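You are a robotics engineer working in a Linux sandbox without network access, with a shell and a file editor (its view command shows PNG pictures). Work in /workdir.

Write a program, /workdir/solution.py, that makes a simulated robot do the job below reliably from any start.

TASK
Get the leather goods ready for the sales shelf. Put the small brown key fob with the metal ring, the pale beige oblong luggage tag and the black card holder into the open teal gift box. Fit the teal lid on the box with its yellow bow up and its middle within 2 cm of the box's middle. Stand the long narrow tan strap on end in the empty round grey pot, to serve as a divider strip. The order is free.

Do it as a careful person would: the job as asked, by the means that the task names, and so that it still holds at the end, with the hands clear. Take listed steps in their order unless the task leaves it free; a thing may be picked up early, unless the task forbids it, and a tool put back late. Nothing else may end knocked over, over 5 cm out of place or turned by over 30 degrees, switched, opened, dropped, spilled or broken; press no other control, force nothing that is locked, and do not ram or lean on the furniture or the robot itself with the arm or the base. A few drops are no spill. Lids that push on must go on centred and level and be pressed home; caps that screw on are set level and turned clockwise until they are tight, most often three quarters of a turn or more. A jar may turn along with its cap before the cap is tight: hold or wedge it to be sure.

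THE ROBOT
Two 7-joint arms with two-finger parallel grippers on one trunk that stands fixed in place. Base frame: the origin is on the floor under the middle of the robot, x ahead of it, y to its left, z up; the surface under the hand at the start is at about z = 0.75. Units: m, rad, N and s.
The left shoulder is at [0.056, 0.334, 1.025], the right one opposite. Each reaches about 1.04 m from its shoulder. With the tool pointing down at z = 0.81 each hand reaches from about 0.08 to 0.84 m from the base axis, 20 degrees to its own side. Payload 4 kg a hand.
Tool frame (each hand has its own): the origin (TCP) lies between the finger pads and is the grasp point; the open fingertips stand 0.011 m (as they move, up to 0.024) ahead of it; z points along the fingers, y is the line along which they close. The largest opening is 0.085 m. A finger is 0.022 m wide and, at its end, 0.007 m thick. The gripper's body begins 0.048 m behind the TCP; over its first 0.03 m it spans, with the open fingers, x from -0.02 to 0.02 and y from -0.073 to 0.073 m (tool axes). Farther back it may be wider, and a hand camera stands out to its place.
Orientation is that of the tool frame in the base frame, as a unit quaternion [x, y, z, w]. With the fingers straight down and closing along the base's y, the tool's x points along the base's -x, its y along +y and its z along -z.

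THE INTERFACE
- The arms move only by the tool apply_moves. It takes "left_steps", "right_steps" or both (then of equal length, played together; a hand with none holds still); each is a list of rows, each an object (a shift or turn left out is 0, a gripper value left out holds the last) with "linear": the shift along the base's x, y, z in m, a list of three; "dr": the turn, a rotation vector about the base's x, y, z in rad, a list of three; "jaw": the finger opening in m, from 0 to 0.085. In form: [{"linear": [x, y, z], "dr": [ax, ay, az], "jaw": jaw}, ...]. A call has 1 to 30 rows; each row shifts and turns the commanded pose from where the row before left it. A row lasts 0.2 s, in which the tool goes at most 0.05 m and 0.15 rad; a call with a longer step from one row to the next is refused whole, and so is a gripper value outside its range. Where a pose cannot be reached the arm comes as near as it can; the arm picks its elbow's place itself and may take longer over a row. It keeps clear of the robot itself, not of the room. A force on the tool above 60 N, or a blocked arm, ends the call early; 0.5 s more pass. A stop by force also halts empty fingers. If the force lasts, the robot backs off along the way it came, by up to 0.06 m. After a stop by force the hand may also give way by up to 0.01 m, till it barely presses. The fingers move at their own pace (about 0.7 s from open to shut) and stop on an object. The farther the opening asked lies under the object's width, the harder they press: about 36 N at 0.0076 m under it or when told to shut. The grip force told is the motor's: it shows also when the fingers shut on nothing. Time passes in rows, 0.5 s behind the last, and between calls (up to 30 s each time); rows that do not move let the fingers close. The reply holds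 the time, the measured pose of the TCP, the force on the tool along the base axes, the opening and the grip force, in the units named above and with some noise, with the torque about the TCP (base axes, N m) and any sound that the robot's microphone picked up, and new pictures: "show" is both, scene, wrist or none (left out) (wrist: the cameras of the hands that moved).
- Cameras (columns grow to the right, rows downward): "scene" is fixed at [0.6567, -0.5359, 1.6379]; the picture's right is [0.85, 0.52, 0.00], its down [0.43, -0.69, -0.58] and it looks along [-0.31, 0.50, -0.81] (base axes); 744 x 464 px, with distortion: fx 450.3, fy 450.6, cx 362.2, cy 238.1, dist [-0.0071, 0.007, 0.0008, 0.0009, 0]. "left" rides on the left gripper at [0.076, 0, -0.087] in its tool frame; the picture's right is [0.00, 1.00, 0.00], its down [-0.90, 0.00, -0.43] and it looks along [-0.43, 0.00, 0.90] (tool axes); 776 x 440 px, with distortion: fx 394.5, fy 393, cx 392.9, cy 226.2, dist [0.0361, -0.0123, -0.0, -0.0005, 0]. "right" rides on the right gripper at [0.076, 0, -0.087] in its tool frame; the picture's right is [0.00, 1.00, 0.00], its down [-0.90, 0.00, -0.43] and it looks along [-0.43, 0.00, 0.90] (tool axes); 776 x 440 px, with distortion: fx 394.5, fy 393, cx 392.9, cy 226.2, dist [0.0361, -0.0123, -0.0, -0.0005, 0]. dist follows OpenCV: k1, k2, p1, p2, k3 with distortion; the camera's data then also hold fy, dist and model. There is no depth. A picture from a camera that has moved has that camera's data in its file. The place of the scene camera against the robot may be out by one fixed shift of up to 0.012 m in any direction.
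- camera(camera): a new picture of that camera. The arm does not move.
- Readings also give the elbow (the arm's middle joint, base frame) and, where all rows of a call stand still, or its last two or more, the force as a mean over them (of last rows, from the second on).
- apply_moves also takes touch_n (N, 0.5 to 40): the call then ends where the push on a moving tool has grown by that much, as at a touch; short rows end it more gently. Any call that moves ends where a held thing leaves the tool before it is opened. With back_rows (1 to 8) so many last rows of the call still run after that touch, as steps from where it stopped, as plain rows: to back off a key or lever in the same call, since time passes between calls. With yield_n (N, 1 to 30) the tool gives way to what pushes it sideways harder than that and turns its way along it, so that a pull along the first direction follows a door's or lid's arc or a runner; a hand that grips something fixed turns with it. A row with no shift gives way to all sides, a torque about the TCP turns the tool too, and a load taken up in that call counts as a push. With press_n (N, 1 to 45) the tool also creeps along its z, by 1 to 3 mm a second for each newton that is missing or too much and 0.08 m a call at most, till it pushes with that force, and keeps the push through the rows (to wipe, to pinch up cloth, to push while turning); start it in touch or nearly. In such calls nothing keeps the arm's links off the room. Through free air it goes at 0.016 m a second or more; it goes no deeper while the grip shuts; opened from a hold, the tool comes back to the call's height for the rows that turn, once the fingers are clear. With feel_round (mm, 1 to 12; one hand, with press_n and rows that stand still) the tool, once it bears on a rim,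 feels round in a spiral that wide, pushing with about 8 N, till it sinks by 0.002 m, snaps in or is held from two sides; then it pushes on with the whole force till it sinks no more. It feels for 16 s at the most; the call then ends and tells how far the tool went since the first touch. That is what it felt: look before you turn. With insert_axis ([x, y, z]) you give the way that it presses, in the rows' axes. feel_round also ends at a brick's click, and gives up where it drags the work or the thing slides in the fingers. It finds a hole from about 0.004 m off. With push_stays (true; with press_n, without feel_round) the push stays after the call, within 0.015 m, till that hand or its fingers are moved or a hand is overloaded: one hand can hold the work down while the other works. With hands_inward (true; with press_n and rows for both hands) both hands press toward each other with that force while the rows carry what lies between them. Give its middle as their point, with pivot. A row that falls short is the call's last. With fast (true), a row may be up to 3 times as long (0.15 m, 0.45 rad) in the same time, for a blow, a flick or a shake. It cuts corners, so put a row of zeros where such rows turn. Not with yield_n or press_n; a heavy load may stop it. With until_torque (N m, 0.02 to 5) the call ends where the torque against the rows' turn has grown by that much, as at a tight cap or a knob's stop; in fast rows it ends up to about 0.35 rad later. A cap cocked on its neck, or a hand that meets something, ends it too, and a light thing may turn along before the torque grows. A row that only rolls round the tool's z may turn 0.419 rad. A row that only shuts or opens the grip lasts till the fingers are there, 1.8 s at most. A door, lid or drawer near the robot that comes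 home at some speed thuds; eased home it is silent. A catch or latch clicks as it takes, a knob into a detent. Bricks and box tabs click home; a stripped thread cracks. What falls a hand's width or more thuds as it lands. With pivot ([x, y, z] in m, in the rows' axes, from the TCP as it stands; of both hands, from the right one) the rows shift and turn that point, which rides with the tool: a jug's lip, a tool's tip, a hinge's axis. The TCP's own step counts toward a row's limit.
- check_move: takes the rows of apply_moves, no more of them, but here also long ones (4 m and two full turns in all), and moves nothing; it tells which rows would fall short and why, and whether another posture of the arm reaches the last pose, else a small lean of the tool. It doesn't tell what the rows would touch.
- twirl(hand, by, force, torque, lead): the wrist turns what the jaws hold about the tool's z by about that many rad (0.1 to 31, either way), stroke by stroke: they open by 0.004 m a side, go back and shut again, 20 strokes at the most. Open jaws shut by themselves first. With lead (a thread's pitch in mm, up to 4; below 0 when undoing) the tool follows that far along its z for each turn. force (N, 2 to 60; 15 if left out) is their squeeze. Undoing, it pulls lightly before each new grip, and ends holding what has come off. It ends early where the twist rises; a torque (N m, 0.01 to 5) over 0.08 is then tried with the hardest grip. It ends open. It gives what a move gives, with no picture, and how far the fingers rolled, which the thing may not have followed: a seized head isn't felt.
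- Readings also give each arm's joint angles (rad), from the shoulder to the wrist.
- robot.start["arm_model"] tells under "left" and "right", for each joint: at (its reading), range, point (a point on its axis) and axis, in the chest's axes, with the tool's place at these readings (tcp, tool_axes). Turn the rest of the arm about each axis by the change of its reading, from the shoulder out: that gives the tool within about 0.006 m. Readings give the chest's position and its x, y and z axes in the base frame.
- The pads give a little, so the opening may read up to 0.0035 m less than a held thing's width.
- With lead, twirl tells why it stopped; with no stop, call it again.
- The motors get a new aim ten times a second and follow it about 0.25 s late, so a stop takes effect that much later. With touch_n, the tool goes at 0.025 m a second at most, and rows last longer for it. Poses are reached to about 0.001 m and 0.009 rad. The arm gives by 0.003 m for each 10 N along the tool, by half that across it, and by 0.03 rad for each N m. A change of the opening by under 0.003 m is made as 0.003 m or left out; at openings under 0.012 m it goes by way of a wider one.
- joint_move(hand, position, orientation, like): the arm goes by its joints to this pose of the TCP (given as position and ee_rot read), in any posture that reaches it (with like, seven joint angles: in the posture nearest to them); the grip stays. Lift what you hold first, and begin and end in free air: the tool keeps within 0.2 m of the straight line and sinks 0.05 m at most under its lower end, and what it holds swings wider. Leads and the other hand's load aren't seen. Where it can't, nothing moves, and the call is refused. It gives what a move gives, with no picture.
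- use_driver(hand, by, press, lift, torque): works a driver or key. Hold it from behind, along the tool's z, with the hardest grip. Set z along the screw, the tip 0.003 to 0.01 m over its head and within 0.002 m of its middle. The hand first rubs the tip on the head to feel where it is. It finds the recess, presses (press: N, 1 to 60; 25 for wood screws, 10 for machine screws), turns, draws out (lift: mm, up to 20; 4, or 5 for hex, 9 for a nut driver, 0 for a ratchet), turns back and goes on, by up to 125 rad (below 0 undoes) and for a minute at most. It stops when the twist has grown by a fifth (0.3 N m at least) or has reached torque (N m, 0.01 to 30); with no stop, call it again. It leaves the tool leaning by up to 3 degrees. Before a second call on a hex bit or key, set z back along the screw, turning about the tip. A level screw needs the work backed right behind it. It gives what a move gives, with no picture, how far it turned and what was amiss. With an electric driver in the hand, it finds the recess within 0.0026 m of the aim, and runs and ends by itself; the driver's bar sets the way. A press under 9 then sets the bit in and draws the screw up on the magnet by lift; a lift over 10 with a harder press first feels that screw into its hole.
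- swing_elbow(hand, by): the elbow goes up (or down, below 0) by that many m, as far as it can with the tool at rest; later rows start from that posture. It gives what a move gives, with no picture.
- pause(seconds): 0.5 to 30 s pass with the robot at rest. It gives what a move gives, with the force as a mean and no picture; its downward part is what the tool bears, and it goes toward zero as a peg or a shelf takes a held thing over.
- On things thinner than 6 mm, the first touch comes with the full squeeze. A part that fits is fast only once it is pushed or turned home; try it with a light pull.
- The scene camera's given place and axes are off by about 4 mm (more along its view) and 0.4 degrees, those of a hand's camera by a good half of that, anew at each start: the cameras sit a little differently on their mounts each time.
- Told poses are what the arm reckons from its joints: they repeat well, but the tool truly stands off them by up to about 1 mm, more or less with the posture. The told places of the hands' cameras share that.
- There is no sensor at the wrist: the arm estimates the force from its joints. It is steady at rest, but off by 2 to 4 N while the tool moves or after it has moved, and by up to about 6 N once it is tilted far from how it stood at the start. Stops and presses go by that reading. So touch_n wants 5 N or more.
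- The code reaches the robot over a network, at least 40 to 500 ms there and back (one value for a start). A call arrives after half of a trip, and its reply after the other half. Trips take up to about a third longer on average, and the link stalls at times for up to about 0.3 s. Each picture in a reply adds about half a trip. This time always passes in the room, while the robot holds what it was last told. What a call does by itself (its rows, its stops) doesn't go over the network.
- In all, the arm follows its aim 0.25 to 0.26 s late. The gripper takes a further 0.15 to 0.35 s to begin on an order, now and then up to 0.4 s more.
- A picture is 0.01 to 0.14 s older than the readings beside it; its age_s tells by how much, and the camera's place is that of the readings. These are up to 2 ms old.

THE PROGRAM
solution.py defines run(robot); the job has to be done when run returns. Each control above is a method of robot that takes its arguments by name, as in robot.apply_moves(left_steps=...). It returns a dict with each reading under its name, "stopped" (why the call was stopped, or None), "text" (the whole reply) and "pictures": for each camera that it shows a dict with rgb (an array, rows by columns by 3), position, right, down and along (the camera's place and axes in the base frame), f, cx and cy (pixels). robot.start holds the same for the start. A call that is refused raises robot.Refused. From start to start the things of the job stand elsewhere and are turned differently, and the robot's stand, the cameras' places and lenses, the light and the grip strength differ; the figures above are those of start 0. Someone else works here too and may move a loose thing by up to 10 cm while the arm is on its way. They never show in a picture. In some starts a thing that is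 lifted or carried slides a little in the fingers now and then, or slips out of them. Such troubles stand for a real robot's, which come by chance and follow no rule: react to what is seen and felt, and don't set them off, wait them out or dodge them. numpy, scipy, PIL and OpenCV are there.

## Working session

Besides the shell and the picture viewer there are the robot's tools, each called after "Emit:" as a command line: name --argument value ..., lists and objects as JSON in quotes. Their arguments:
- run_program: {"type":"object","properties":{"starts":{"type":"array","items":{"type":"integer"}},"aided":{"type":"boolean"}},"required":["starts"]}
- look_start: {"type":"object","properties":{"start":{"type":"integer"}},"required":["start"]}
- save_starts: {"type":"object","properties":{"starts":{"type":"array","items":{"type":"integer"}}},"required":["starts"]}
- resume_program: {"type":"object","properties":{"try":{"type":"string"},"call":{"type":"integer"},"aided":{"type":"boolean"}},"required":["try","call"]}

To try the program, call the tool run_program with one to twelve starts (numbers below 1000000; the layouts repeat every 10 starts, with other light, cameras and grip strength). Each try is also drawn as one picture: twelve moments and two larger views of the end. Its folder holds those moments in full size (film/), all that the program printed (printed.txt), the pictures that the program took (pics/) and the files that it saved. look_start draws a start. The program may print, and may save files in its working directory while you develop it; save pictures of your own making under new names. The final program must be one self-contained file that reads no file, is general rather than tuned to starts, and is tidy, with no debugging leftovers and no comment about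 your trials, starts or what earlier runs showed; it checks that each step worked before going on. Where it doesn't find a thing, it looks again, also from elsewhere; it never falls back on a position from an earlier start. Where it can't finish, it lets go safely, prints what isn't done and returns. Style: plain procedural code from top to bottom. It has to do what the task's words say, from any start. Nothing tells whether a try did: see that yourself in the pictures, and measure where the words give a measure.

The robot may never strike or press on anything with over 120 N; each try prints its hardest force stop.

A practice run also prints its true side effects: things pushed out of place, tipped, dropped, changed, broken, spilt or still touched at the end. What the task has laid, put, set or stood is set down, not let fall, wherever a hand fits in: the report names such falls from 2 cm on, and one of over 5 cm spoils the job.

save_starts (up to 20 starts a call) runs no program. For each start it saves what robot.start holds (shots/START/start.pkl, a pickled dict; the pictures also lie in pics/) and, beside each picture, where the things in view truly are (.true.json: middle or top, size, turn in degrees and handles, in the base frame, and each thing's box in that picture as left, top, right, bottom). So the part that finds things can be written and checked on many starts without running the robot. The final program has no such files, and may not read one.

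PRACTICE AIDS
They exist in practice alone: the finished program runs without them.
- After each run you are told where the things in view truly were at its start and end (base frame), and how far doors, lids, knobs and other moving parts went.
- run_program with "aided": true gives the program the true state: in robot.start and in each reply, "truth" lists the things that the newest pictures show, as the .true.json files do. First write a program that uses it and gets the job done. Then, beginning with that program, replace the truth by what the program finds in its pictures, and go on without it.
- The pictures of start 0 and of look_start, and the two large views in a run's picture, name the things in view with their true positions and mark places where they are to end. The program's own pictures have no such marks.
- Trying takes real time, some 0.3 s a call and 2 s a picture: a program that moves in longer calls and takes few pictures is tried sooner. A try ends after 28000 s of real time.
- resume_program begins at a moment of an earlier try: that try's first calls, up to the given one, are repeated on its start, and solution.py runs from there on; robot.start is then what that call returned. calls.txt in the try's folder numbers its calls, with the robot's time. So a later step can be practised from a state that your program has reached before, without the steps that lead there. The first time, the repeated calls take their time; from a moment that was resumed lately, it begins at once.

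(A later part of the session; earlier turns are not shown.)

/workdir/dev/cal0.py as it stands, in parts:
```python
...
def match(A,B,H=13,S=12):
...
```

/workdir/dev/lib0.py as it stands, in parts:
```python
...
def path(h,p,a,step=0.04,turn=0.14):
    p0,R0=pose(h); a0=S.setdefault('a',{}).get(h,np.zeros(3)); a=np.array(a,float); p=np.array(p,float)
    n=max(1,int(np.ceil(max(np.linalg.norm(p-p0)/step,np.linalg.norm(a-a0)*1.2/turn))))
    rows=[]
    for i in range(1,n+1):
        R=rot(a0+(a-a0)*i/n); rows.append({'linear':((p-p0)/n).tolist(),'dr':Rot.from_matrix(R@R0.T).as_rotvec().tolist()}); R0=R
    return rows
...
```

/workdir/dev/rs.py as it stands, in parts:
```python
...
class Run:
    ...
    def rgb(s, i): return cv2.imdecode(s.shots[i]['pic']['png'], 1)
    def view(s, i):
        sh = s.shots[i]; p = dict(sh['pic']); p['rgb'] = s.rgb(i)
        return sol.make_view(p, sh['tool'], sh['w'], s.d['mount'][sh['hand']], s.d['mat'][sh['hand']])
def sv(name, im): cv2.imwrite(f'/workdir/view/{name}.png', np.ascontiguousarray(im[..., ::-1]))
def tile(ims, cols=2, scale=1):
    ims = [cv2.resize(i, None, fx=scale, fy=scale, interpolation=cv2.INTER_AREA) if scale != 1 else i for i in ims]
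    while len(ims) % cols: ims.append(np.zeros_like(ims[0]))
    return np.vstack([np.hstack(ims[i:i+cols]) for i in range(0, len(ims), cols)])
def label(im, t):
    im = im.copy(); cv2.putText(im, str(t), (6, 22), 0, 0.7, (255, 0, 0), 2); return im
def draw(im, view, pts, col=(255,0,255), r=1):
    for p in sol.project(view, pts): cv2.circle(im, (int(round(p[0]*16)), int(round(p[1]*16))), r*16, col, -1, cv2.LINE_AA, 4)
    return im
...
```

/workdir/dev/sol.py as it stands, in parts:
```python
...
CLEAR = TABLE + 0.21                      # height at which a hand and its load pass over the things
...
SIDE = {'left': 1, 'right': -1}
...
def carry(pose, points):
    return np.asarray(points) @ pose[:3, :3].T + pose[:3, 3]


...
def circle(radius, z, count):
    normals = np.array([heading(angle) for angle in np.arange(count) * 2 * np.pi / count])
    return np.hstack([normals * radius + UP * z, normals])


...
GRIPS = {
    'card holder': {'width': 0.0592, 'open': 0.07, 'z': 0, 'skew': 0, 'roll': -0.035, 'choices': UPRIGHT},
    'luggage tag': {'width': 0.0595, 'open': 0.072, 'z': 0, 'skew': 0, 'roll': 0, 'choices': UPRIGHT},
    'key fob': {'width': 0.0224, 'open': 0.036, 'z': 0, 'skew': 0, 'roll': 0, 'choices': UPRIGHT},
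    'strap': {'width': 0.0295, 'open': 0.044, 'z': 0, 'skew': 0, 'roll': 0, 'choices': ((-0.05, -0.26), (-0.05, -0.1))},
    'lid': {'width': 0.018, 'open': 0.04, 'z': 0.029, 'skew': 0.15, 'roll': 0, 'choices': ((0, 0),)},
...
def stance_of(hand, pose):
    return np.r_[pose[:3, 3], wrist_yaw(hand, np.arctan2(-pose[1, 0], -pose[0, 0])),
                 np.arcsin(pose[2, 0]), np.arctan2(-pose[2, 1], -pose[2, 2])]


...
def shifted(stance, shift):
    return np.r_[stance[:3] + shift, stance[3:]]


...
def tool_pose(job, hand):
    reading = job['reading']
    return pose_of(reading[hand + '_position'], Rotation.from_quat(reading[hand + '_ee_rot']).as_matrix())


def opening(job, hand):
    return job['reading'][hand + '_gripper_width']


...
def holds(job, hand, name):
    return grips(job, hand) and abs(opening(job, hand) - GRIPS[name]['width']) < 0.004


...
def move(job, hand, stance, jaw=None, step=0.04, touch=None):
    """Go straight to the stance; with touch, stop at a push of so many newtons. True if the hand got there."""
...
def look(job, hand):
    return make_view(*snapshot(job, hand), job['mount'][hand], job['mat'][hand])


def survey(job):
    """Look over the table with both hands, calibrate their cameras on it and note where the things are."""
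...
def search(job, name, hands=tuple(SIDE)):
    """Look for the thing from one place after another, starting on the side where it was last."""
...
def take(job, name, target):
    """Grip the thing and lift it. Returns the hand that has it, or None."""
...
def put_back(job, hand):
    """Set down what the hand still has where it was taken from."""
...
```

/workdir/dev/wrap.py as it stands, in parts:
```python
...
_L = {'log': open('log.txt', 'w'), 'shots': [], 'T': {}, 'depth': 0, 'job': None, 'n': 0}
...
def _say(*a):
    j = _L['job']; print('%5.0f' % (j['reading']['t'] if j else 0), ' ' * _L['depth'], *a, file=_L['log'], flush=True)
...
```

Emit:
run_program --starts '[0,1,2,3,4,5,6,7,8,9]' --aided true

```text
start 0: the program ran to its end; ended at 643 s after 393 calls; force stops 0; side effects: none; picture: runs/013_start0/film.png
truly, at the start (base frame, m): leather key fob middle [0.583, 0.253, 0.753], turned -170.0 degrees; gift box top [0.482, 0.11, 0.754], turned -161.0 degrees; leather luggage tag middle [0.448, -0.125, 0.751], turned 32.0 degrees; plain card holder middle [0.461, 0.365, 0.753], turned 125.0 degrees; box lid middle [0.645, -0.113, 0.776], turned -92.0 degrees; gift box middle [0.482, 0.11, 0.798], turned -161.0 degrees; leather strap middle [0.505, -0.003, 0.751], turned 85.0 degrees; brush pot top [0.492, -0.356, 0.754], turned -87.0 degrees; brush pot middle [0.492, -0.356, 0.792], turned -87.0 degrees
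truly, at the end (base frame, m): leather key fob middle [0.486, 0.12, 0.767], turned -115.0 degrees; gift box top [0.482, 0.11, 0.754], turned -161.0 degrees; leather luggage tag middle [0.49, 0.106, 0.762], turned 151.0 degrees; plain card holder middle [0.468, 0.095, 0.756], turned 106.0 degrees; box lid middle [0.481, 0.111, 0.847], turned -71.0 degrees; gift box middle [0.482, 0.11, 0.798], turned -161.0 degrees; leather strap middle [0.666, -0.316, 0.754], turned 125.0 degrees; brush pot top [0.492, -0.356, 0.754], turned -87.0 degrees; brush pot middle [0.492, -0.356, 0.792], turned -87.0 degrees
truly, parts that move: rivet press lever turns from 0 (shut) to 55 (open) degrees: -0 at the start, -0 to -0 on the way, -0 at the end; rivet press ram slides from 0 (shut) to 26 (open) mm: -0 at the start, -0 to -0 on the way, -0 at the end; hot stamp ram slides from 0 (shut) to 26 (open) mm: -0 at the start, -0 to -0 on the way, -0 at the end
Not done: strap

start 1: the program ran to its end; ended at 454 s after 290 calls; force stops 0; side effects: strap on the floor; strap was dropped, not set down; picture: runs/013_start1/film.png
truly, at the start (base frame, m): leather key fob middle [0.391, 0.277, 0.753], turned 133.0 degrees; gift box top [0.52, 0.077, 0.754], turned 3.0 degrees; leather luggage tag middle [0.503, -0.256, 0.751], turned -151.0 degrees; plain card holder middle [0.352, 0.38, 0.753], turned 3.0 degrees; box lid middle [0.548, -0.129, 0.776], turned -10.0 degrees; gift box middle [0.52, 0.077, 0.798], turned 3.0 degrees; leather strap middle [0.381, -0.004, 0.751], turned -54.0 degrees; brush pot top [0.442, -0.331, 0.754], turned -12.0 degrees; brush pot middle [0.442, -0.331, 0.792], turned -12.0 degrees; rivet press lever middle [0.778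, 0.334, 1.039], turned to -0.0 degrees (shut 0.0, open 55.0); rivet press ram middle [0.74, 0.3, 0.895], slid to -0.0 (shut 0.0, open 0.026)
truly, at the end (base frame, m): box lid middle [0.52, 0.076, 0.847], turned 3.0 degrees; gift box middle [0.52, 0.077, 0.798], turned 3.0 degrees; leather strap middle [0.258, -0.112, 0.029], turned 76.0 degrees; brush pot top [0.442, -0.331, 0.754], turned -12.0 degrees; brush pot middle [0.442, -0.331, 0.792], turned -12.0 degrees; rivet press lever middle [0.778, 0.334, 1.039], turned to -0.0 degrees (shut 0.0, open 55.0); rivet press ram middle [0.74, 0.3, 0.895], slid to -0.0 (shut 0.0, open 0.026)
truly, parts that move: rivet press lever turns from 0 (shut) to 55 (open) degrees: -0 at the start, -0 to -0 on the way, -0 at the end; rivet press ram slides from 0 (shut) to 26 (open) mm: -0 at the start, -0 to -0 on the way, -0 at the end
Not done: strap

start 2: the program ran to its end; ended at 1443 s after 734 calls; force stops 0; side effects: none; picture: runs/013_start2/film.png
truly, at the start (base frame, m): leather key fob middle [0.387, 0.355, 0.753], turned 179.0 degrees; gift box top [0.59, 0.1, 0.754], turned 90.0 degrees; leather luggage tag middle [0.434, -0.137, 0.751], turned -45.0 degrees; plain card holder middle [0.523, 0.244, 0.753], turned -88.0 degrees; box lid middle [0.612, -0.141, 0.776], turned 179.0 degrees; gift box middle [0.59, 0.1, 0.798], turned 90.0 degrees; leather strap middle [0.402, 0.027, 0.751], turned -10.0 degrees; brush pot top [0.457, -0.386, 0.754], turned -147.0 degrees; brush pot middle [0.457, -0.386, 0.792], turned -147.0 degrees; brown whisker middle [0.688, 0.204, 0.756], turned -62.0 degrees; brown whisker middle [0.694, 0.155, 0.756], turned 74.0 degrees; brown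 nose middle [0.701, 0.181, 0.755], turned 96.0 degrees; brown cat holder middle [0.694, 0.18, 0.753], turned 96.0 degrees; rivet press ram middle [0.79, 0.3, 0.895], slid to -0.0 (shut 0.0, open 0.026); rivet press lever middle [0.828, 0.334, 1.039], turned to -0.0 degrees (shut 0.0, open 55.0); crooked brown whisker middle [0.709, 0.209, 0.756], turned 144.0 degrees
truly, at the end (base frame, m): leather key fob middle [0.582, 0.093, 0.766], turned 45.0 degrees; gift box top [0.59, 0.1, 0.754], turned 90.0 degrees; leather luggage tag middle [0.59, 0.102, 0.761], turned -135.0 degrees; plain card holder middle [0.586, 0.105, 0.757], turned 48.0 degrees; box lid middle [0.59, 0.099, 0.847], turned -180.0 degrees; gift box middle [0.59, 0.1, 0.798], turned 90.0 degrees; leather strap middle [0.444, -0.1, 0.751], turned 18.0 degrees; brush pot top [0.457, -0.386, 0.754], turned -147.0 degrees; brush pot middle [0.457, -0.386, 0.792], turned -147.0 degrees
truly, parts that move: rivet press ram slides from 0 (shut) to 26 (open) mm: -0 at the start, -0 to -0 on the way, -0 at the end; rivet press lever turns from 0 (shut) to 55 (open) degrees: -0 at the start, -0 to -0 on the way, -0 at the end
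Not done: strap

start 3: the program ran to its end; ended at 427 s after 299 calls; force stops 0; side effects: strap was dropped, not set down; picture: runs/013_start3/film.png
truly, at the start (base frame, m): leather key fob middle [0.365, 0.418, 0.753], turned 142.0 degrees; gift box top [0.54, 0.15, 0.754], turned 90.0 degrees; leather luggage tag middle [0.372, -0.369, 0.751], turned -63.0 degrees; plain card holder middle [0.413, 0.268, 0.753], turned 84.0 degrees; box lid middle [0.452, -0.074, 0.776], turned 14.0 degrees; gift box middle [0.54, 0.15, 0.798], turned 90.0 degrees; leather strap middle [0.348, -0.026, 0.751], turned 158.0 degrees; brush pot top [0.7, -0.2, 0.754], turned 50.0 degrees; rivet press lever middle [0.778, 0.384, 1.039], turned to -0.0 degrees (shut 0.0, open 55.0); rivet press ram middle [0.74, 0.35, 0.895], slid to -0.0 (shut 0.0, open 0.026)
truly, at the end (base frame, m): box lid middle [0.54, 0.149, 0.847], turned 0.0 degrees; gift box middle [0.54, 0.15, 0.798], turned 90.0 degrees; leather strap middle [0.833, -0.084, 0.751], turned -39.0 degrees; brush pot top [0.7, -0.2, 0.754], turned 50.0 degrees; rivet press lever middle [0.778, 0.384, 1.039], turned to -0.0 degrees (shut 0.0, open 55.0); rivet press ram middle [0.74, 0.35, 0.895], slid to -0.0 (shut 0.0, open 0.026)
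truly, parts that move: rivet press lever turns from 0 (shut) to 55 (open) degrees: -0 at the start, -0 to -0 on the way, -0 at the end; rivet press ram slides from 0 (shut) to 26 (open) mm: -0 at the start, -0 to -0 on the way, -0 at the end
Not done: strap

start 4: the program ran to its end; ended at 451 s after 295 calls; force stops 0; side effects: none; picture: runs/013_start4/film.png
truly, at the start (base frame, m): leather key fob middle [0.429, 0.302, 0.753], turned -93.0 degrees; gift box top [0.402, -0.028, 0.754], turned 12.0 degrees; leather luggage tag middle [0.522, -0.145, 0.751], turned -140.0 degrees; plain card holder middle [0.351, 0.177, 0.753], turned -163.0 degrees; box lid middle [0.507, -0.305, 0.776], turned 4.0 degrees; gift box middle [0.402, -0.028, 0.798], turned 12.0 degrees; leather strap middle [0.31, -0.159, 0.751], turned 75.0 degrees; brush pot top [0.377, -0.283, 0.754], turned 0.0 degrees; rivet press lever middle [0.728, 0.284, 1.039], turned to -0.0 degrees (shut 0.0, open 55.0); rivet press ram middle [0.69, 0.25, 0.895], slid to -0.0 (shut 0.0, open 0.026); brush pot middle [0.377, -0.283, 0.792], turned 0.0 degrees; brown whisker middle [0.588, 0.155, 0.756], turned -62.0 degrees; brown whisker middle [0.594, 0.105, 0.756], turned 74.0 degrees; brown nose middle [0.601, 0.131, 0.755], turned 96.0 degrees; brown cat holder middle [0.593, 0.13, 0.753], turned 96.0 degrees; crooked brown whisker middle [0.609, 0.159, 0.756], turned 144.0 degrees
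truly, at the end (base frame, m): leather key fob middle [0.409, -0.019, 0.771], turned -122.0 degrees; gift box top [0.406, -0.028, 0.754], turned 11.0 degrees; leather luggage tag middle [0.443, -0.03, 0.774], turned 9.0 degrees; plain card holder middle [0.405, -0.033, 0.757], turned -118.0 degrees; box lid middle [0.407, -0.028, 0.847], turned -79.0 degrees; gift box middle [0.406, -0.028, 0.798], turned 11.0 degrees; leather strap middle [0.323, -0.146, 0.751], turned 74.0 degrees; brush pot top [0.377, -0.283, 0.754], turned 0.0 degrees; brush pot middle [0.377, -0.283, 0.792], turned 0.0 degrees; hot stamp press middle [0.672, 0.485, 0.862], turned 90.0 degrees; nylon mallet middle [0.643, 0.364, 0.77], turned -1.0 degrees
truly, parts that move: rivet press lever turns from 0 (shut) to 55 (open) degrees: -0 at the start, -0 to -0 on the way, -0 at the end; rivet press ram slides from 0 (shut) to 26 (open) mm: -0 at the start, -0 to -0 on the way, -0 at the end; hot stamp ram slides from 0 (shut) to 26 (open) mm: -0 at the start, -0 to -0 on the way, -0 at the end
Not done: strap

start 5: the program ran to its end; ended at 582 s after 382 calls; force stops 0; side effects: none; picture: runs/013_start5/film.png
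truly, at the start (base frame, m): leather key fob middle [0.528, 0.438, 0.753], turned -65.0 degrees; gift box top [0.54, 0.1, 0.754], turned 90.0 degrees; leather luggage tag middle [0.452, -0.377, 0.751], turned -155.0 degrees; plain card holder middle [0.431, 0.335, 0.753], turned -86.0 degrees; box lid middle [0.433, -0.219, 0.776], turned -154.0 degrees; gift box middle [0.54, 0.1, 0.798], turned 90.0 degrees; leather strap middle [0.408, 0.155, 0.751], turned 20.0 degrees; brush pot middle [0.537, -0.367, 0.792], turned -84.0 degrees; rivet press lever middle [0.778, 0.334, 1.039], turned to -0.0 degrees (shut 0.0, open 55.0); rivet press ram middle [0.74, 0.3, 0.895], slid to -0.0 (shut 0.0, open 0.026)
truly, at the end (base frame, m): leather key fob middle [0.547, 0.107, 0.766], turned -133.0 degrees; gift box top [0.54, 0.1, 0.754], turned 90.0 degrees; leather luggage tag middle [0.537, 0.099, 0.761], turned -135.0 degrees; plain card holder middle [0.545, 0.098, 0.757], turned -133.0 degrees; box lid middle [0.54, 0.099, 0.847], turned 180.0 degrees; gift box middle [0.54, 0.1, 0.798], turned 90.0 degrees; leather strap middle [0.661, -0.306, 0.756], turned 176.0 degrees; brush pot middle [0.537, -0.367, 0.792], turned -84.0 degrees; rivet press lever middle [0.778, 0.334, 1.039], turned to -0.0 degrees (shut 0.0, open 55.0); rivet press ram middle [0.74, 0.3, 0.895], slid to -0.0 (shut 0.0, open 0.026)
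truly, parts that move: rivet press lever turns from 0 (shut) to 55 (open) degrees: -0 at the start, -0 to -0 on the way, -0 at the end; rivet press ram slides from 0 (shut) to 26 (open) mm: -0 at the start, -0 to -0 on the way, -0 at the end; hot stamp ram slides from 0 (shut) to 26 (open) mm: -0 at the start, -0 to -0 on the way, -0 at the end
Not done: strap

start 6: the program ran to its end; ended at 396 s after 253 calls; force stops 0; side effects: strap was dropped, not set down; picture: runs/013_start6/film.png
truly, at the start (base frame, m): leather key fob middle [0.459, 0.438, 0.753], turned 176.0 degrees; gift box top [0.54, 0.1, 0.754], turned 90.0 degrees; leather luggage tag middle [0.424, -0.359, 0.751], turned -116.0 degrees; plain card holder middle [0.369, 0.162, 0.753], turned 52.0 degrees; box lid middle [0.53, -0.124, 0.776], turned -174.0 degrees; gift box middle [0.54, 0.1, 0.798], turned 90.0 degrees; leather strap middle [0.368, -0.12, 0.751], turned -81.0 degrees; brush pot top [0.73, -0.232, 0.754], turned -107.0 degrees; rivet press lever middle [0.778, 0.334, 1.039], turned to -0.0 degrees (shut 0.0, open 55.0); rivet press ram middle [0.74, 0.3, 0.895], slid to -0.0 (shut 0.0, open 0.026); brown whisker middle [0.638, 0.205, 0.756], turned -62.0 degrees; brown whisker middle [0.644, 0.155, 0.756], turned 74.0 degrees; brown nose middle [0.651, 0.181, 0.755], turned 96.0 degrees; brown cat holder middle [0.643, 0.18, 0.753], turned 96.0 degrees; crooked brown whisker middle [0.659, 0.209, 0.756], turned 144.0 degrees; brown whisker middle [0.663, 0.157, 0.756], turned -62.0 degrees
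truly, at the end (base frame, m): box lid middle [0.54, 0.098, 0.847], turned -180.0 degrees; gift box middle [0.54, 0.1, 0.798], turned 90.0 degrees; leather strap middle [0.834, -0.061, 0.758], turned -49.0 degrees; brush pot top [0.73, -0.232, 0.754], turned -107.0 degrees; rivet press lever middle [0.778, 0.334, 1.039], turned to -0.0 degrees (shut 0.0, open 55.0); rivet press ram middle [0.74, 0.3, 0.895], slid to -0.0 (shut 0.0, open 0.026)
truly, parts that move: rivet press lever turns from 0 (shut) to 55 (open) degrees: -0 at the start, -0 to -0 on the way, -0 at the end; rivet press ram slides from 0 (shut) to 26 (open) mm: -0 at the start, -0 to -0 on the way, -0 at the end; hot stamp ram slides from 0 (shut) to 26 (open) mm: -0 at the start, -0 to -0 on the way, -0 at the end
Not done: strap

start 7: the program ran to its end; ended at 524 s after 331 calls; force stops 0; side effects: none; picture: runs/013_start7/film.png
truly, at the start (base frame, m): leather key fob middle [0.581, 0.233, 0.753], turned -30.0 degrees; gift box top [0.59, 0.1, 0.754], turned 90.0 degrees; leather luggage tag middle [0.576, -0.4, 0.751], turned 101.0 degrees; plain card holder middle [0.417, 0.386, 0.753], turned 37.0 degrees; box lid middle [0.685, -0.242, 0.776], turned 175.0 degrees; gift box middle [0.59, 0.1, 0.798], turned 90.0 degrees; leather strap middle [0.435, -0.058, 0.751], turned -10.0 degrees; brush pot top [0.433, -0.318, 0.754], turned -129.0 degrees; brush pot middle [0.433, -0.318, 0.792], turned -129.0 degrees; rivet press lever middle [0.828, 0.334, 1.039], turned to -0.0 degrees (shut 0.0, open 55.0)
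truly, at the end (base frame, m): box lid middle [0.589, 0.1, 0.847], turned -180.0 degrees; gift box middle [0.59, 0.1, 0.798], turned 90.0 degrees; leather strap middle [0.443, -0.308, 0.815], turned 150.0 degrees; brush pot top [0.433, -0.318, 0.754], turned -129.0 degrees; brush pot middle [0.433, -0.318, 0.792], turned -129.0 degrees
truly, parts that move: rivet press lever turns from 0 (shut) to 55 (open) degrees: -0 at the start, -0 to -0 on the way, -0 at the end; rivet press ram slides from 0 (shut) to 26 (open) mm: -0 at the start, -0 to -0 on the way, -0 at the end
Not done: strap

start 8: the program ran to its end; ended at 668 s after 404 calls; force stops 0; side effects: strap was dropped, not set down; picture: runs/013_start8/film.png
truly, at the start (base frame, m): leather key fob middle [0.443, 0.379, 0.753], turned 62.0 degrees; gift box top [0.328, 0.048, 0.754], turned 16.0 degrees; leather luggage tag middle [0.483, -0.307, 0.751], turned 66.0 degrees; plain card holder middle [0.329, 0.264, 0.753], turned 149.0 degrees; box lid middle [0.518, -0.011, 0.776], turned -32.0 degrees; gift box middle [0.328, 0.048, 0.798], turned 16.0 degrees; leather strap middle [0.322, -0.155, 0.751], turned 80.0 degrees; brush pot top [0.596, -0.218, 0.754], turned 146.0 degrees; brush pot middle [0.596, -0.218, 0.792], turned 146.0 degrees; rivet press lever middle [0.728, 0.334, 1.039], turned to -0.0 degrees (shut 0.0, open 55.0); leather patch middle [0.687, -0.104, 0.756], turned 105.0 degrees; leather patch middle [0.687, -0.105, 0.754], turned 106.0 degrees
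truly, at the end (base frame, m): box lid middle [0.328, 0.048, 0.847], turned 15.0 degrees; gift box middle [0.328, 0.048, 0.798], turned 16.0 degrees; brush pot top [0.596, -0.218, 0.754], turned 146.0 degrees; rivet press lever middle [0.728, 0.334, 1.039], turned to -0.0 degrees (shut 0.0, open 55.0); rivet press ram middle [0.69, 0.3, 0.895], slid to -0.0 (shut 0.0, open 0.026); brush pot middle [0.596, -0.218, 0.792], turned 146.0 degrees; nylon mallet middle [0.643, 0.413, 0.77], turned -1.0 degrees; hot stamp press middle [0.672, 0.535, 0.862], turned 90.0 degrees
truly, parts that move: rivet press lever turns from 0 (shut) to 55 (open) degrees: -0 at the start, -0 to -0 on the way, -0 at the end; rivet press ram slides from 0 (shut) to 26 (open) mm: -0 at the start, -0 to -0 on the way, -0 at the end; hot stamp ram slides from 0 (shut) to 26 (open) mm: -0 at the start, -0 to -0 on the way, -0 at the end
Not done: strap

start 9: the program ran to its end; ended at 500 s after 347 calls; force stops 0; side effects: none; picture: runs/013_start9/film.png
truly, at the start (base frame, m): leather key fob middle [0.393, 0.31, 0.753], turned -132.0 degrees; gift box top [0.59, 0.15, 0.754], turned 90.0 degrees; leather luggage tag middle [0.392, -0.376, 0.751], turned 38.0 degrees; plain card holder middle [0.41, 0.185, 0.753], turned -54.0 degrees; box lid middle [0.558, -0.055, 0.776], turned -4.0 degrees; gift box middle [0.59, 0.15, 0.798], turned 90.0 degrees; leather strap middle [0.44, 0.071, 0.751], turned 98.0 degrees; brush pot middle [0.597, -0.3, 0.792], turned 61.0 degrees; rivet press ram middle [0.79, 0.35, 0.895], slid to -0.0 (shut 0.0, open 0.026); rivet press lever middle [0.828, 0.384, 1.039], turned to -0.0 degrees (shut 0.0, open 55.0);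 brown whisker middle [0.688, 0.255, 0.756], turned -62.0 degrees; brown whisker middle [0.694, 0.205, 0.756], turned 74.0 degrees; brown nose middle [0.701, 0.231, 0.755], turned 96.0 degrees; brown cat holder middle [0.693, 0.23, 0.753], turned 96.0 degrees; crooked brown whisker middle [0.709, 0.259, 0.756], turned 144.0 degrees; brown whisker middle [0.713, 0.207, 0.756], turned -62.0 degrees
truly, at the end (base frame, m): box lid middle [0.591, 0.15, 0.847], turned 0.0 degrees; gift box middle [0.591, 0.15, 0.798], turned 90.0 degrees; leather strap middle [0.75, -0.361, 0.764], turned -35.0 degrees; brush pot middle [0.597, -0.3, 0.792], turned 61.0 degrees
truly, parts that move: rivet press ram slides from 0 (shut) to 26 (open) mm: -0 at the start, -0 to -0 on the way, -0 at the end; rivet press lever turns from 0 (shut) to 55 (open) degrees: -0 at the start, -0 to -0 on the way, -0 at the end
Not done: strap
```

```bash
cd /workdir && for s in 1 3 7; do echo "== $s"; awk '/> stand_strap/{f=1} f' runs/013_start$s/log.txt | grep -v "sight\|choose" | cut -c1-330 | head -22; done
```

```text
== 1
  275  > stand_strap 
  279   shot 29 right [0.3812 -0.0032 0.9894 0.622 0 0] off [-0.5 -0.8 -0.6] w 0.0853
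  289   = lower  right [0.3373 -0.036 0.7742 0.6237 -0.26 0] 0.006 -> -0.0001674
  290   shot 30 right [0.3376 -0.035 0.774 0.6237 -0.26 0] off [0.3 1 0] w 0.0445
  290   fit strap (P(0.3845 -0.0014 0.7500|35.9 0.0 -0.0) 1 0.9394)
  296   = take  strap pot -> right
  298   = move  right [0.4419 -0.3623 1.03 -1.6 0 0] None -> False STOP stopped in row 7 (right hand): the held thing left the tool; the commanded pose is now the measured one [0.377 -0.1588 0.987 -0.2154 -0.1667 -0.0039]
  299   shot 31 right [0.3771 -0.159 0.9869 -0.2154 -0.1667 -0.0039] off [0.1 -0.2 -0.1] w 0.0 TRUE strap [0.421, -0.135, 0.751] y-90 t0
  299   = holds  right strap -> False
  299   > put_back  right
  301   < put_back -> None
  304   shot 32 right [0.4134 -0.3263 1.01 -0.2154 0 0] off [-0.1 -0.4 -0.2] w 0.0853
  304   = strap_stands  right -> False
  304  < stand_strap -> False
  304  > stand_strap 
  306   shot 33 right [0.4311 -0.1701 0.9898 -0.2151 0 0] off [0.1 0.6 -0.2] w 0.0853
  306   = take  strap pot -> None
  306  < stand_strap -> False
  306  > stand_strap 
  309   shot 34 right [0.4227 -0.1346 0.9899 -0.0045 0 0] off [0.2 -0.2 -0.1] w 0.0853
  320   = lower  right [0.3669 -0.1343 0.7742 -0.0032 -0.26 -0] 0.006 -> -0.0003673
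  321   shot 35 right [0.3673 -0.1343 0.7738 -0.0032 -0.26 -0] off [0.4 -0 0] w 0.0445
== 3
  280  > stand_strap 
  290   shot 28 right [0.3505 -0.0271 0.9902 -1.958 0 0] off [0.8 -0.6 0.2] w 0.0853
  303   = lower  right [0.3687 0.0253 0.7742 -1.955 -0.26 -0] 0.006 -> -0.0004674
  304   shot 29 right [0.3688 0.025 0.7737 -1.955 -0.26 -0] off [0.1 -0.3 0] w 0.0445
  304   fit strap (P(0.3473 -0.0287 0.7500|68.1 -0.0 0.0) 0.9036 1)
  312   = take  strap pot -> right
  317   shot 30 right [0.6996 -0.2303 1.03 -1.6 0 0] off [-0 -0.4 -0.2] w 0.0292 TRUE strap [0.699, -0.278, 0.993] y179 t15
  317   fit strap (P(0.6991 -0.2806 0.9905|88.9 -14.6 -0.1) 0.8824 0.7576)
  317   = in_fingers  strap P(-0.0492 0.0000 0.0395|-0.3 15.1 -179.8) -> P(-0.0499 0.0008 0.0397|-0.5 15.1 -179.9)
  317   fit pot (P(0.7003 -0.2008 0.7500|2.6 0.0 -0.0) 0.9333 1)
  329   shot 31 right [0.7023 -0.1978 0.8827 -2.36 1.137 0] off [0.5 -0.3 0.9] w 0.0292 TRUE strap [0.713, -0.188, 0.825] y135 t80
  329   = pot_is_there  right -> False
  337   shot 32 right [0.6999 -0.2313 1.029 -1.6 0 0] off [0.5 -0.5 -0.7] w 0.0292 TRUE strap [0.699, -0.279, 0.992] y179 t15
  337   fit strap (P(0.6993 -0.2811 0.9898|88.8 -15.0 -0.2) 0.8163 0.7424)
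  337   = in_fingers  strap P(-0.0499 0.0008 0.0397|-0.5 15.1 -179.9) -> P(-0.0497 0.0007 0.0396|-0.4 15.1 -179.9)
  337   fit pot (P(0.7002 -0.2007 0.7500|-7.3 0.0 -0.0) 0.95 1)
  351   = move  right [0.6994 -0.2307 1.03 -1.6 0 0] None -> False STOP stopped in row 4 (right hand): the held thing left the tool; the commanded pose is now the measured one [0.7005 -0.2075 1.03 -2.164 0.828 0.0002]
  353   shot 33 right [0.7005 -0.207 1.029 -2.164 0.828 0.0002] off [0 0.5 -0.4] w 0.0 TRUE strap [0.833, -0.084, 0.751] y-39 t0
  353   = holds  right strap -> False
  353   > put_back  right
  355   < put_back -> None
  359   shot 34 right [0.7167 -0.1766 1.01 -2.164 0 0] off [-0.3 -0.7 0.1] w 0.0853
== 7
  259  > stand_strap 
  263   shot 27 right [0.4342 -0.0582 0.9896 1.387 0 0] off [-0.8 -0.4 -0.4] w 0.0853
  274   = lower  right [0.4245 -0.1129 0.7742 1.387 -0.26 0] 0.006 -> -6.729e-05
  275   shot 28 right [0.4244 -0.1123 0.7741 1.387 -0.26 0] off [-0.1 0.6 0] w 0.0443
  275   fit strap (P(0.4356 -0.0552 0.7500|79.5 0.0 0.0) 0.7879 0.9394)
  281   = move  right [0.4244 -0.1123 0.96 1.387 -0.26 0] -> False STOP stopped in row 7 (right hand): the held thing left the tool; the commanded pose is now the measured one [0.4243 -0.1127 0.96 1.388 -0.2595 0.0019]
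  281   = holds  right strap -> False
  281   > put_back  right
  283   < put_back -> None
  283   = take  strap pot -> None
  283  < stand_strap -> False
  283  > stand_strap 
  286   shot 29 right [0.4354 -0.0559 0.9897 1.388 0 0] off [0.5 -0.2 -0.3] w 0.0853 TRUE strap [0.409, -0.155, 0.751] y-57 t0
  286   > search  strap
  290    shot 30 right [0.3795 -0.0498 1.15 0 0 0] off [-0.5 0.2 0.2] w 0.0853
  290   < search -> True
  290   = take  strap pot -> None
  290  < stand_strap -> False
  290  > stand_strap 
  296   shot 31 right [0.4097 -0.1544 0.9903 -2.568 0 0] off [0.7 0.4 0.3] w 0.0853
  307   = lower  right [0.4557 -0.1246 0.7742 -2.566 -0.26 0] 0.006 -> -0.0003673
  308   shot 32 right [0.4563 -0.1243 0.7738 -2.566 -0.26 0] off [0.6 0.3 0] w 0.0443
```

```bash
cd /workdir && cat > dev/ev.py <<'EOF'
import sys,re,glob
run=sys.argv[1]
for d in sorted(glob.glob(f'/workdir/runs/{run}_start*'),key=lambda d:int(d.split('start')[-1])):
    out=[]; cur=''; tk=0
    for l in open(d+'/log.txt'):
        t=l[:5].strip(); b=l[5:].strip()
        if b.startswith('> pack'): cur=b.split()[-1]
        elif b.startswith('> close'): cur='lid'
        elif b.startswith('> stand'): cur='strap'
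        elif b.startswith('= take'):
            tk=int(t); out.append(f'{t}:{cur}' + ('+' if 'None' not in b else '?'))
        elif 'left the tool' in b: out.append(f'{t}:LOST[{b.split("[")[-1].split()[2]}]')
        elif 'STOP' in b: out.append(f'{t}:STOP({b.split("hand): ")[-1][:30]})')
        elif 'SHORT' in b: out.append(f'{t}:short')
        elif b.startswith('> put_back'): out.append(f'{t}:back')
        elif b.startswith('> search'): out.append(f'{t}:search-{b.split()[-1]}')
        elif b.startswith('> make_room'): out.append(f'{t}:slide')
        elif b.startswith('= in_fingers') and b.endswith('None'): out.append(f'{t}:shifted')
        elif b.startswith('= pot_is') and 'False' in b: out.append('nopot')
        elif re.match('= (lies|lid_is|strap_st)',b): out.append('OK' if 'True' in b else 'no')
        elif 'Traceback' in b: out.append('CRASH')
    print(d.split('start')[-1],' '.join(out)[:int(sys.argv[2]) if len(sys.argv)>2 else 700])
EOF
python dev/ev.py 013; python - <<'EOF'
import sys; sys.path.insert(0,'/workdir/dev')
from rs import *
r=Run('013_start3'); a=[label(r.rgb(i),i) for i in (29,30,31)]
v=r.view(31); pot=r.shots[31]['where']['pot']; P=carry(pot, np.vstack([circle(0.026, z, 24)[:, :3] for z in (0.03, 0.055, 0.08)]))
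a.append(draw(r.rgb(31).copy(),v,P)); sv('s',tile(a,2,.8))
EOF
```

```text
0 70:holder+ 73:LOST[0.9595] 75:back OK 108:tag+ 110:LOST[0.96] 112:back no 127:tag? 131:slide 152:tag? 176:LOST[0.8553] 178:back 180:tag? 183:slide 202:tag? 228:tag+ 238:LOST[0.8771] 242:back OK 267:fob? 271:fob? 294:fob+ OK 345:lid+ 349:shifted 349:back 391:lid+ OK 442:strap+ 451:LOST[1.03] 455:back no 467:search-strap 494:strap? 516:strap? 537:strap? 557:strap? 580:strap? 602:back 604:short 610:short 611:strap? 635:back 640:strap?
1 45:slide 66:holder? 95:holder+ OK 124:slide 144:tag? 166:tag+ 176:LOST[0.8249] 180:back OK 211:fob+ OK 256:lid+ OK 296:strap+ 298:LOST[0.987] 299:back no 306:strap? 326:strap+ nopot 342:LOST[1.031] 346:back no 357:search-strap 407:strap? 407:search-strap
2 80:holder+ OK 140:tag+ OK 201:fob+ OK 256:lid+ 259:short OK 308:strap+ nopot nopot nopot nopot nopot nopot 424:back no 480:strap+ nopot nopot nopot nopot nopot nopot 592:back no 646:strap+ nopot nopot nopot nopot nopot nopot 756:back no 812:strap+ nopot nopot nopot nopot nopot nopot 923:back no 979:strap+ nopot nopot nopot nopot nopot nopot 1090:back 1091:LOST[1.029] no 1102:search-strap 1107:strap? 1134:strap+ nopot nopot nopot nopot nopot nopot 1244:back no 1299:strap+ nopot nopot nopot nopot nopot nopot 1409:back no
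3 73:holder+ OK 129:tag+ OK 186:fob+ OK 214:short 215:search-lid 223:lid? 255:lid+ OK 312:strap+ nopot 351:LOST[1.03] 353:back no 366:strap? 370:short 371:slide 371:strap? 379:short 380:slide 380:strap? 388:short 389:slide 389:strap? 397:short 399:slide 399:strap? 406:short 408:slide 408:strap? 416:short 417:slide 417:strap?
4 59:LOST[0.9592] 59:back 61:holder? 81:holder+ 86:LOST[0.9135] 90:back OK 124:tag+ 130:LOST[0.9596] 131:back OK 159:fob+ OK 202:lid+ 207:short 211:short 214:search-(left) 243:short 246:short 248:search-(left) OK 316:short 318:strap? 326:short 327:strap? 330:slide 346:short 348:strap? 375:LOST[0.7958] 375:back 378:strap? 381:slide 401:strap? 405:slide 417:short 418:strap? 421:slide 433:short 435:strap? 437:slide 447:short 449:strap?
5 59:holder+ OK 85:slide 102:tag? 124:tag+ OK 172:fob+ OK 214:lid+ OK 255:strap+ 257:LOST[0.9988] 258:back no 266:strap? 287:strap+ nopot nopot nopot 338:LOST[1.002] 343:back no 353:search-strap 365:strap? 383:strap? 403:strap+ 406:shifted 406:back no 445:strap? 465:strap+ nopot nopot nopot nopot nopot nopot 553:back no
6 62:holder+ OK 106:tag+ OK 154:fob+ OK 198:lid+ OK 243:strap+ 247:short nopot 268:short 275:LOST[0.9821] 283:back 286:short no 294:search-strap 348:strap? 348:search-strap
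7 63:holder+ OK 115:tag+ OK 147:slide 168:fob? 191:fob+ OK 236:lid+ 239:short OK 281:LOST[0.96] 281:back 283:strap? 286:search-strap 290:strap? 315:strap+ nopot 331:LOST[1.03] 332:back no 340:search-strap 345:strap? 367:LOST[0.9373] 368:back 369:strap? 390:strap+ nopot 404:LOST[0.9398] 409:back no 420:search-strap 474:strap? 474:search-strap
8 68:holder+ OK 120:tag+ 121:LOST[0.9601] 122:back 127:tag? 151:LOST[0.9591] 151:back 152:tag? 176:tag+ 181:LOST[0.8964] 185:back OK 217:fob+ OK 261:lid+ OK 323:strap+ nopot nopot nopot 378:shifted 378:back no 429:strap+ nopot nopot nopot nopot nopot nopot 530:back 541:LOST[0.9206] no 551:search-strap 578:short 580:short 586:short 590:short 598:short 604:short 609:strap? 609:search-strap 610:short 616:short 621:short 630:short 635:short 666:short
9 64:holder+ OK 107:tag? 110:tag? 132:tag+ 136:short 151:short 152:short 153:short 154:short 156:short OK 184:fob+ OK 227:lid+ OK 272:strap+ nopot nopot nopot nopot nopot 380:LOST[1.03] 381:back no 389:search-strap 399:strap? 404:short 405:slide 405:strap? 409:short 410:slide 426:strap? 428:short 429:slide 443:strap? 445:short 446:slide 461:strap? 463:short 464:slide 479:strap? 480:short 482:slide 496:strap?
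```

View /workdir/view/s.png

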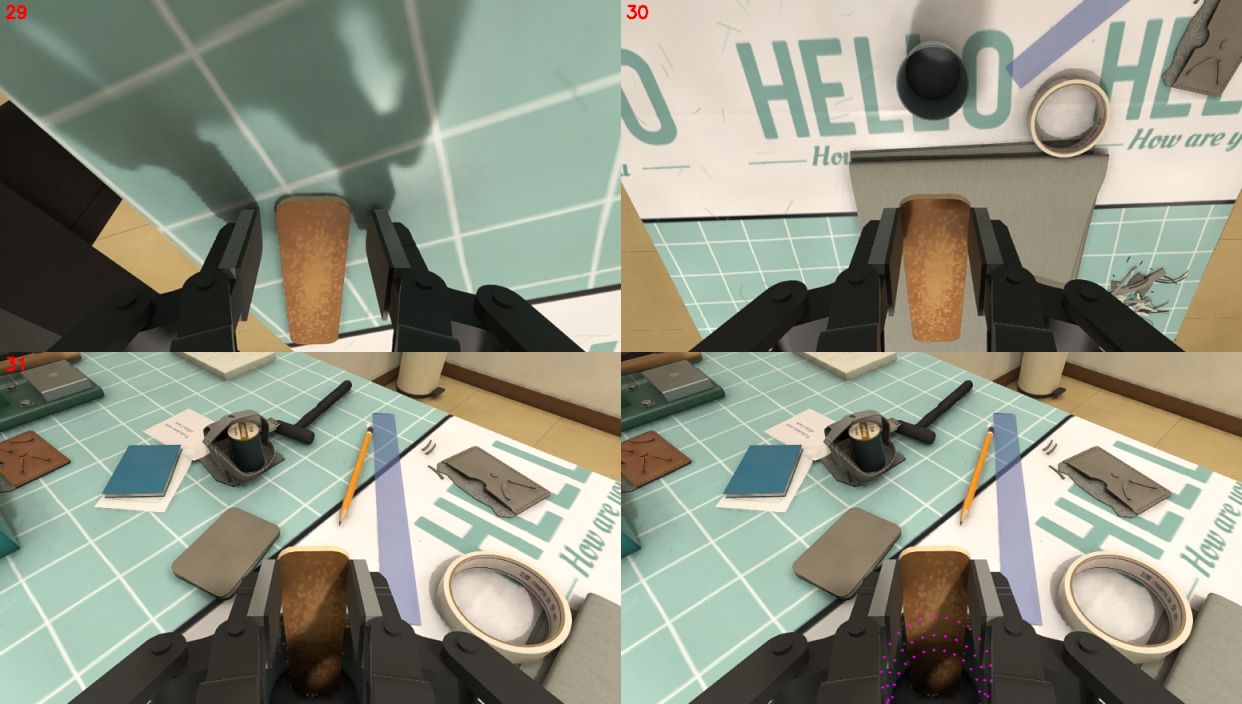

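```bash
cd /workdir/dev && cat > x1.py <<'EOF'

# ---- experiment: how secure are the grips
_sj = set_jaw
_V = {'jaw': 0.0}
def set_jaw(job, hand, width): _sj(job, hand, _V['jaw'] if width == 0.0 and hand not in job['loads'] else width)
_rise = rise
def rise(job, hand, z=CLEAR): _rise(job, hand, 0.86 if hand in job['loads'] else z)
def _run(robot):
    job = {'robot': robot, 'reading': robot.start, 'aim': {}, 'mount': {}, 'mat': {}, 'survey': [], 'where': {}, 'loads': {}, 'blocked': [], 'done': [], 'lid_moved': False}
    _L['job'] = job
    for hand in SIDE: job['aim'][hand] = stance_of(hand, tool_pose(job, hand))
    survey(job)
    for rnd in range(2):
        for name, tilt, soft in (('strap', -.26, 0), ('luggage tag', 0, 1), ('strap', 0, 0), ('luggage tag', 0, 0), ('strap', -.26, 1))[::1 if rnd == 0 else -1]:
            if name == 'strap': GRIPS[name]['choices'] = ((-0.05, tilt),)
            _V['jaw'] = GRIPS[name]['width'] - 0.003 if soft else 0.0
            hand = None
            for _ in range(3):
                if name not in job['where'] and not search(job, name): break
                hand = take(job, name, name)
                if hand: break
            if not hand: _say('EXP', name, tilt, soft, 'not taken'); continue
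            t0 = job['reading']['t']; base = job['aim'][hand]; rec = []; look(job, hand)
            for k in range(12):
                ok = move(job, hand, shifted(base, np.array([0.01 * (k % 2), 0, 0.06 * (1 - k % 2)])), step=0.02)
                rec.append('%.1f/%.0f' % (opening(job, hand) * 1000, job['reading'][hand + '_grasp_force']))
                if not holds(job, hand, name): break
            _say('EXP', name, tilt, soft, 'kept' if holds(job, hand, name) else 'LOST', '%.0f s' % (job['reading']['t'] - t0), *rec)
            look(job, hand); move(job, hand, base); put_back(job, hand)
EOF
cat sol.py wrap.py x1.py > ../solution.py; cd ..; for s in 0 4 8; do grep "in_fingers" runs/013_start$s/log.txt | grep -v strap | cut -c1-170; done
```

```text
  232   = in_fingers  luggage tag P(0.0002 0.0000 0.0192|-0.0 0.1 179.9) -> P(0.0008 -0.0011 0.0192|0.4 0.1 179.9)
  298   = in_fingers  key fob P(-0.0005 0.0000 0.0241|179.4 -0.0 180.0) -> P(-0.0004 -0.0017 0.0241|-179.3 -0.0 180.0)
  349   = in_fingers  lid P(-0.0012 0.0000 0.0536|8.4 0.1 -179.9) -> None
  394   = in_fingers  lid P(-0.0013 0.0000 0.0549|8.4 -0.1 -179.9) -> P(-0.0008 0.0000 0.0538|7.1 -0.0 -179.4)
   85   = in_fingers  card holder P(0.0010 0.0000 0.0209|-0.1 0.2 178.2) -> P(0.0018 -0.0006 0.0209|-0.8 0.2 178.2)
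  163   = in_fingers  key fob P(-0.0008 0.0000 0.0247|-179.2 0.2 -179.9) -> P(-0.0013 -0.0000 0.0247|177.4 0.2 -179.9)
  206   = in_fingers  lid P(0.0001 0.0000 0.0547|-171.1 0.1 -179.7) -> P(0.0006 -0.0004 0.0547|-173.3 0.5 -177.0)
  210   = in_fingers  lid P(0.0006 -0.0004 0.0547|-173.3 0.5 -177.0) -> P(0.0004 -0.0001 0.0547|-173.4 0.4 -178.0)
  214   = in_fingers  lid P(0.0004 -0.0001 0.0547|-173.4 0.4 -178.0) -> P(-0.0005 0.0001 0.0608|-173.7 0.1 -177.8)
  242   = in_fingers  lid P(-0.0005 0.0001 0.0608|-173.7 0.1 -177.8) -> P(-0.0005 0.0000 0.0606|-173.7 0.2 -177.4)
  244   = in_fingers  lid P(-0.0005 0.0000 0.0606|-173.7 0.2 -177.4) -> P(-0.0003 0.0002 0.0610|-173.7 -0.0 -177.9)
  248   = in_fingers  lid P(-0.0003 0.0002 0.0610|-173.7 -0.0 -177.9) -> P(-0.0006 0.0002 0.0607|-173.6 0.0 -178.0)
  275   = in_fingers  lid P(-0.0006 0.0002 0.0607|-173.6 0.0 -178.0) -> P(-0.0018 -0.0009 0.0645|-173.3 2.5 -176.5)
  286   = in_fingers  lid P(-0.0018 -0.0009 0.0645|-173.3 2.5 -176.5) -> P(-0.0016 -0.0019 0.0645|-173.3 2.4 -178.0)
   73   = in_fingers  card holder P(0.0001 0.0000 0.0205|179.9 -0.1 178.2) -> P(-0.0005 -0.0002 0.0205|180.0 -0.1 178.2)
  179   = in_fingers  luggage tag P(-0.0002 0.0000 0.0192|0.0 0.1 -180.0) -> P(0.0002 -0.0007 0.0192|-0.2 0.1 -180.0)
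  220   = in_fingers  key fob P(0.0005 0.0000 0.0237|180.0 -0.2 -179.9) -> P(0.0012 0.0002 0.0237|178.1 -0.2 -179.9)
  264   = in_fingers  lid P(-0.0005 0.0000 0.0533|8.9 0.2 179.6) -> P(0.0002 0.0010 0.0574|6.2 0.0 -179.9)
  275   = in_fingers  lid P(0.0002 0.0010 0.0574|6.2 0.0 -179.9) -> P(-0.0004 0.0006 0.0572|6.2 0.1 178.4)
```

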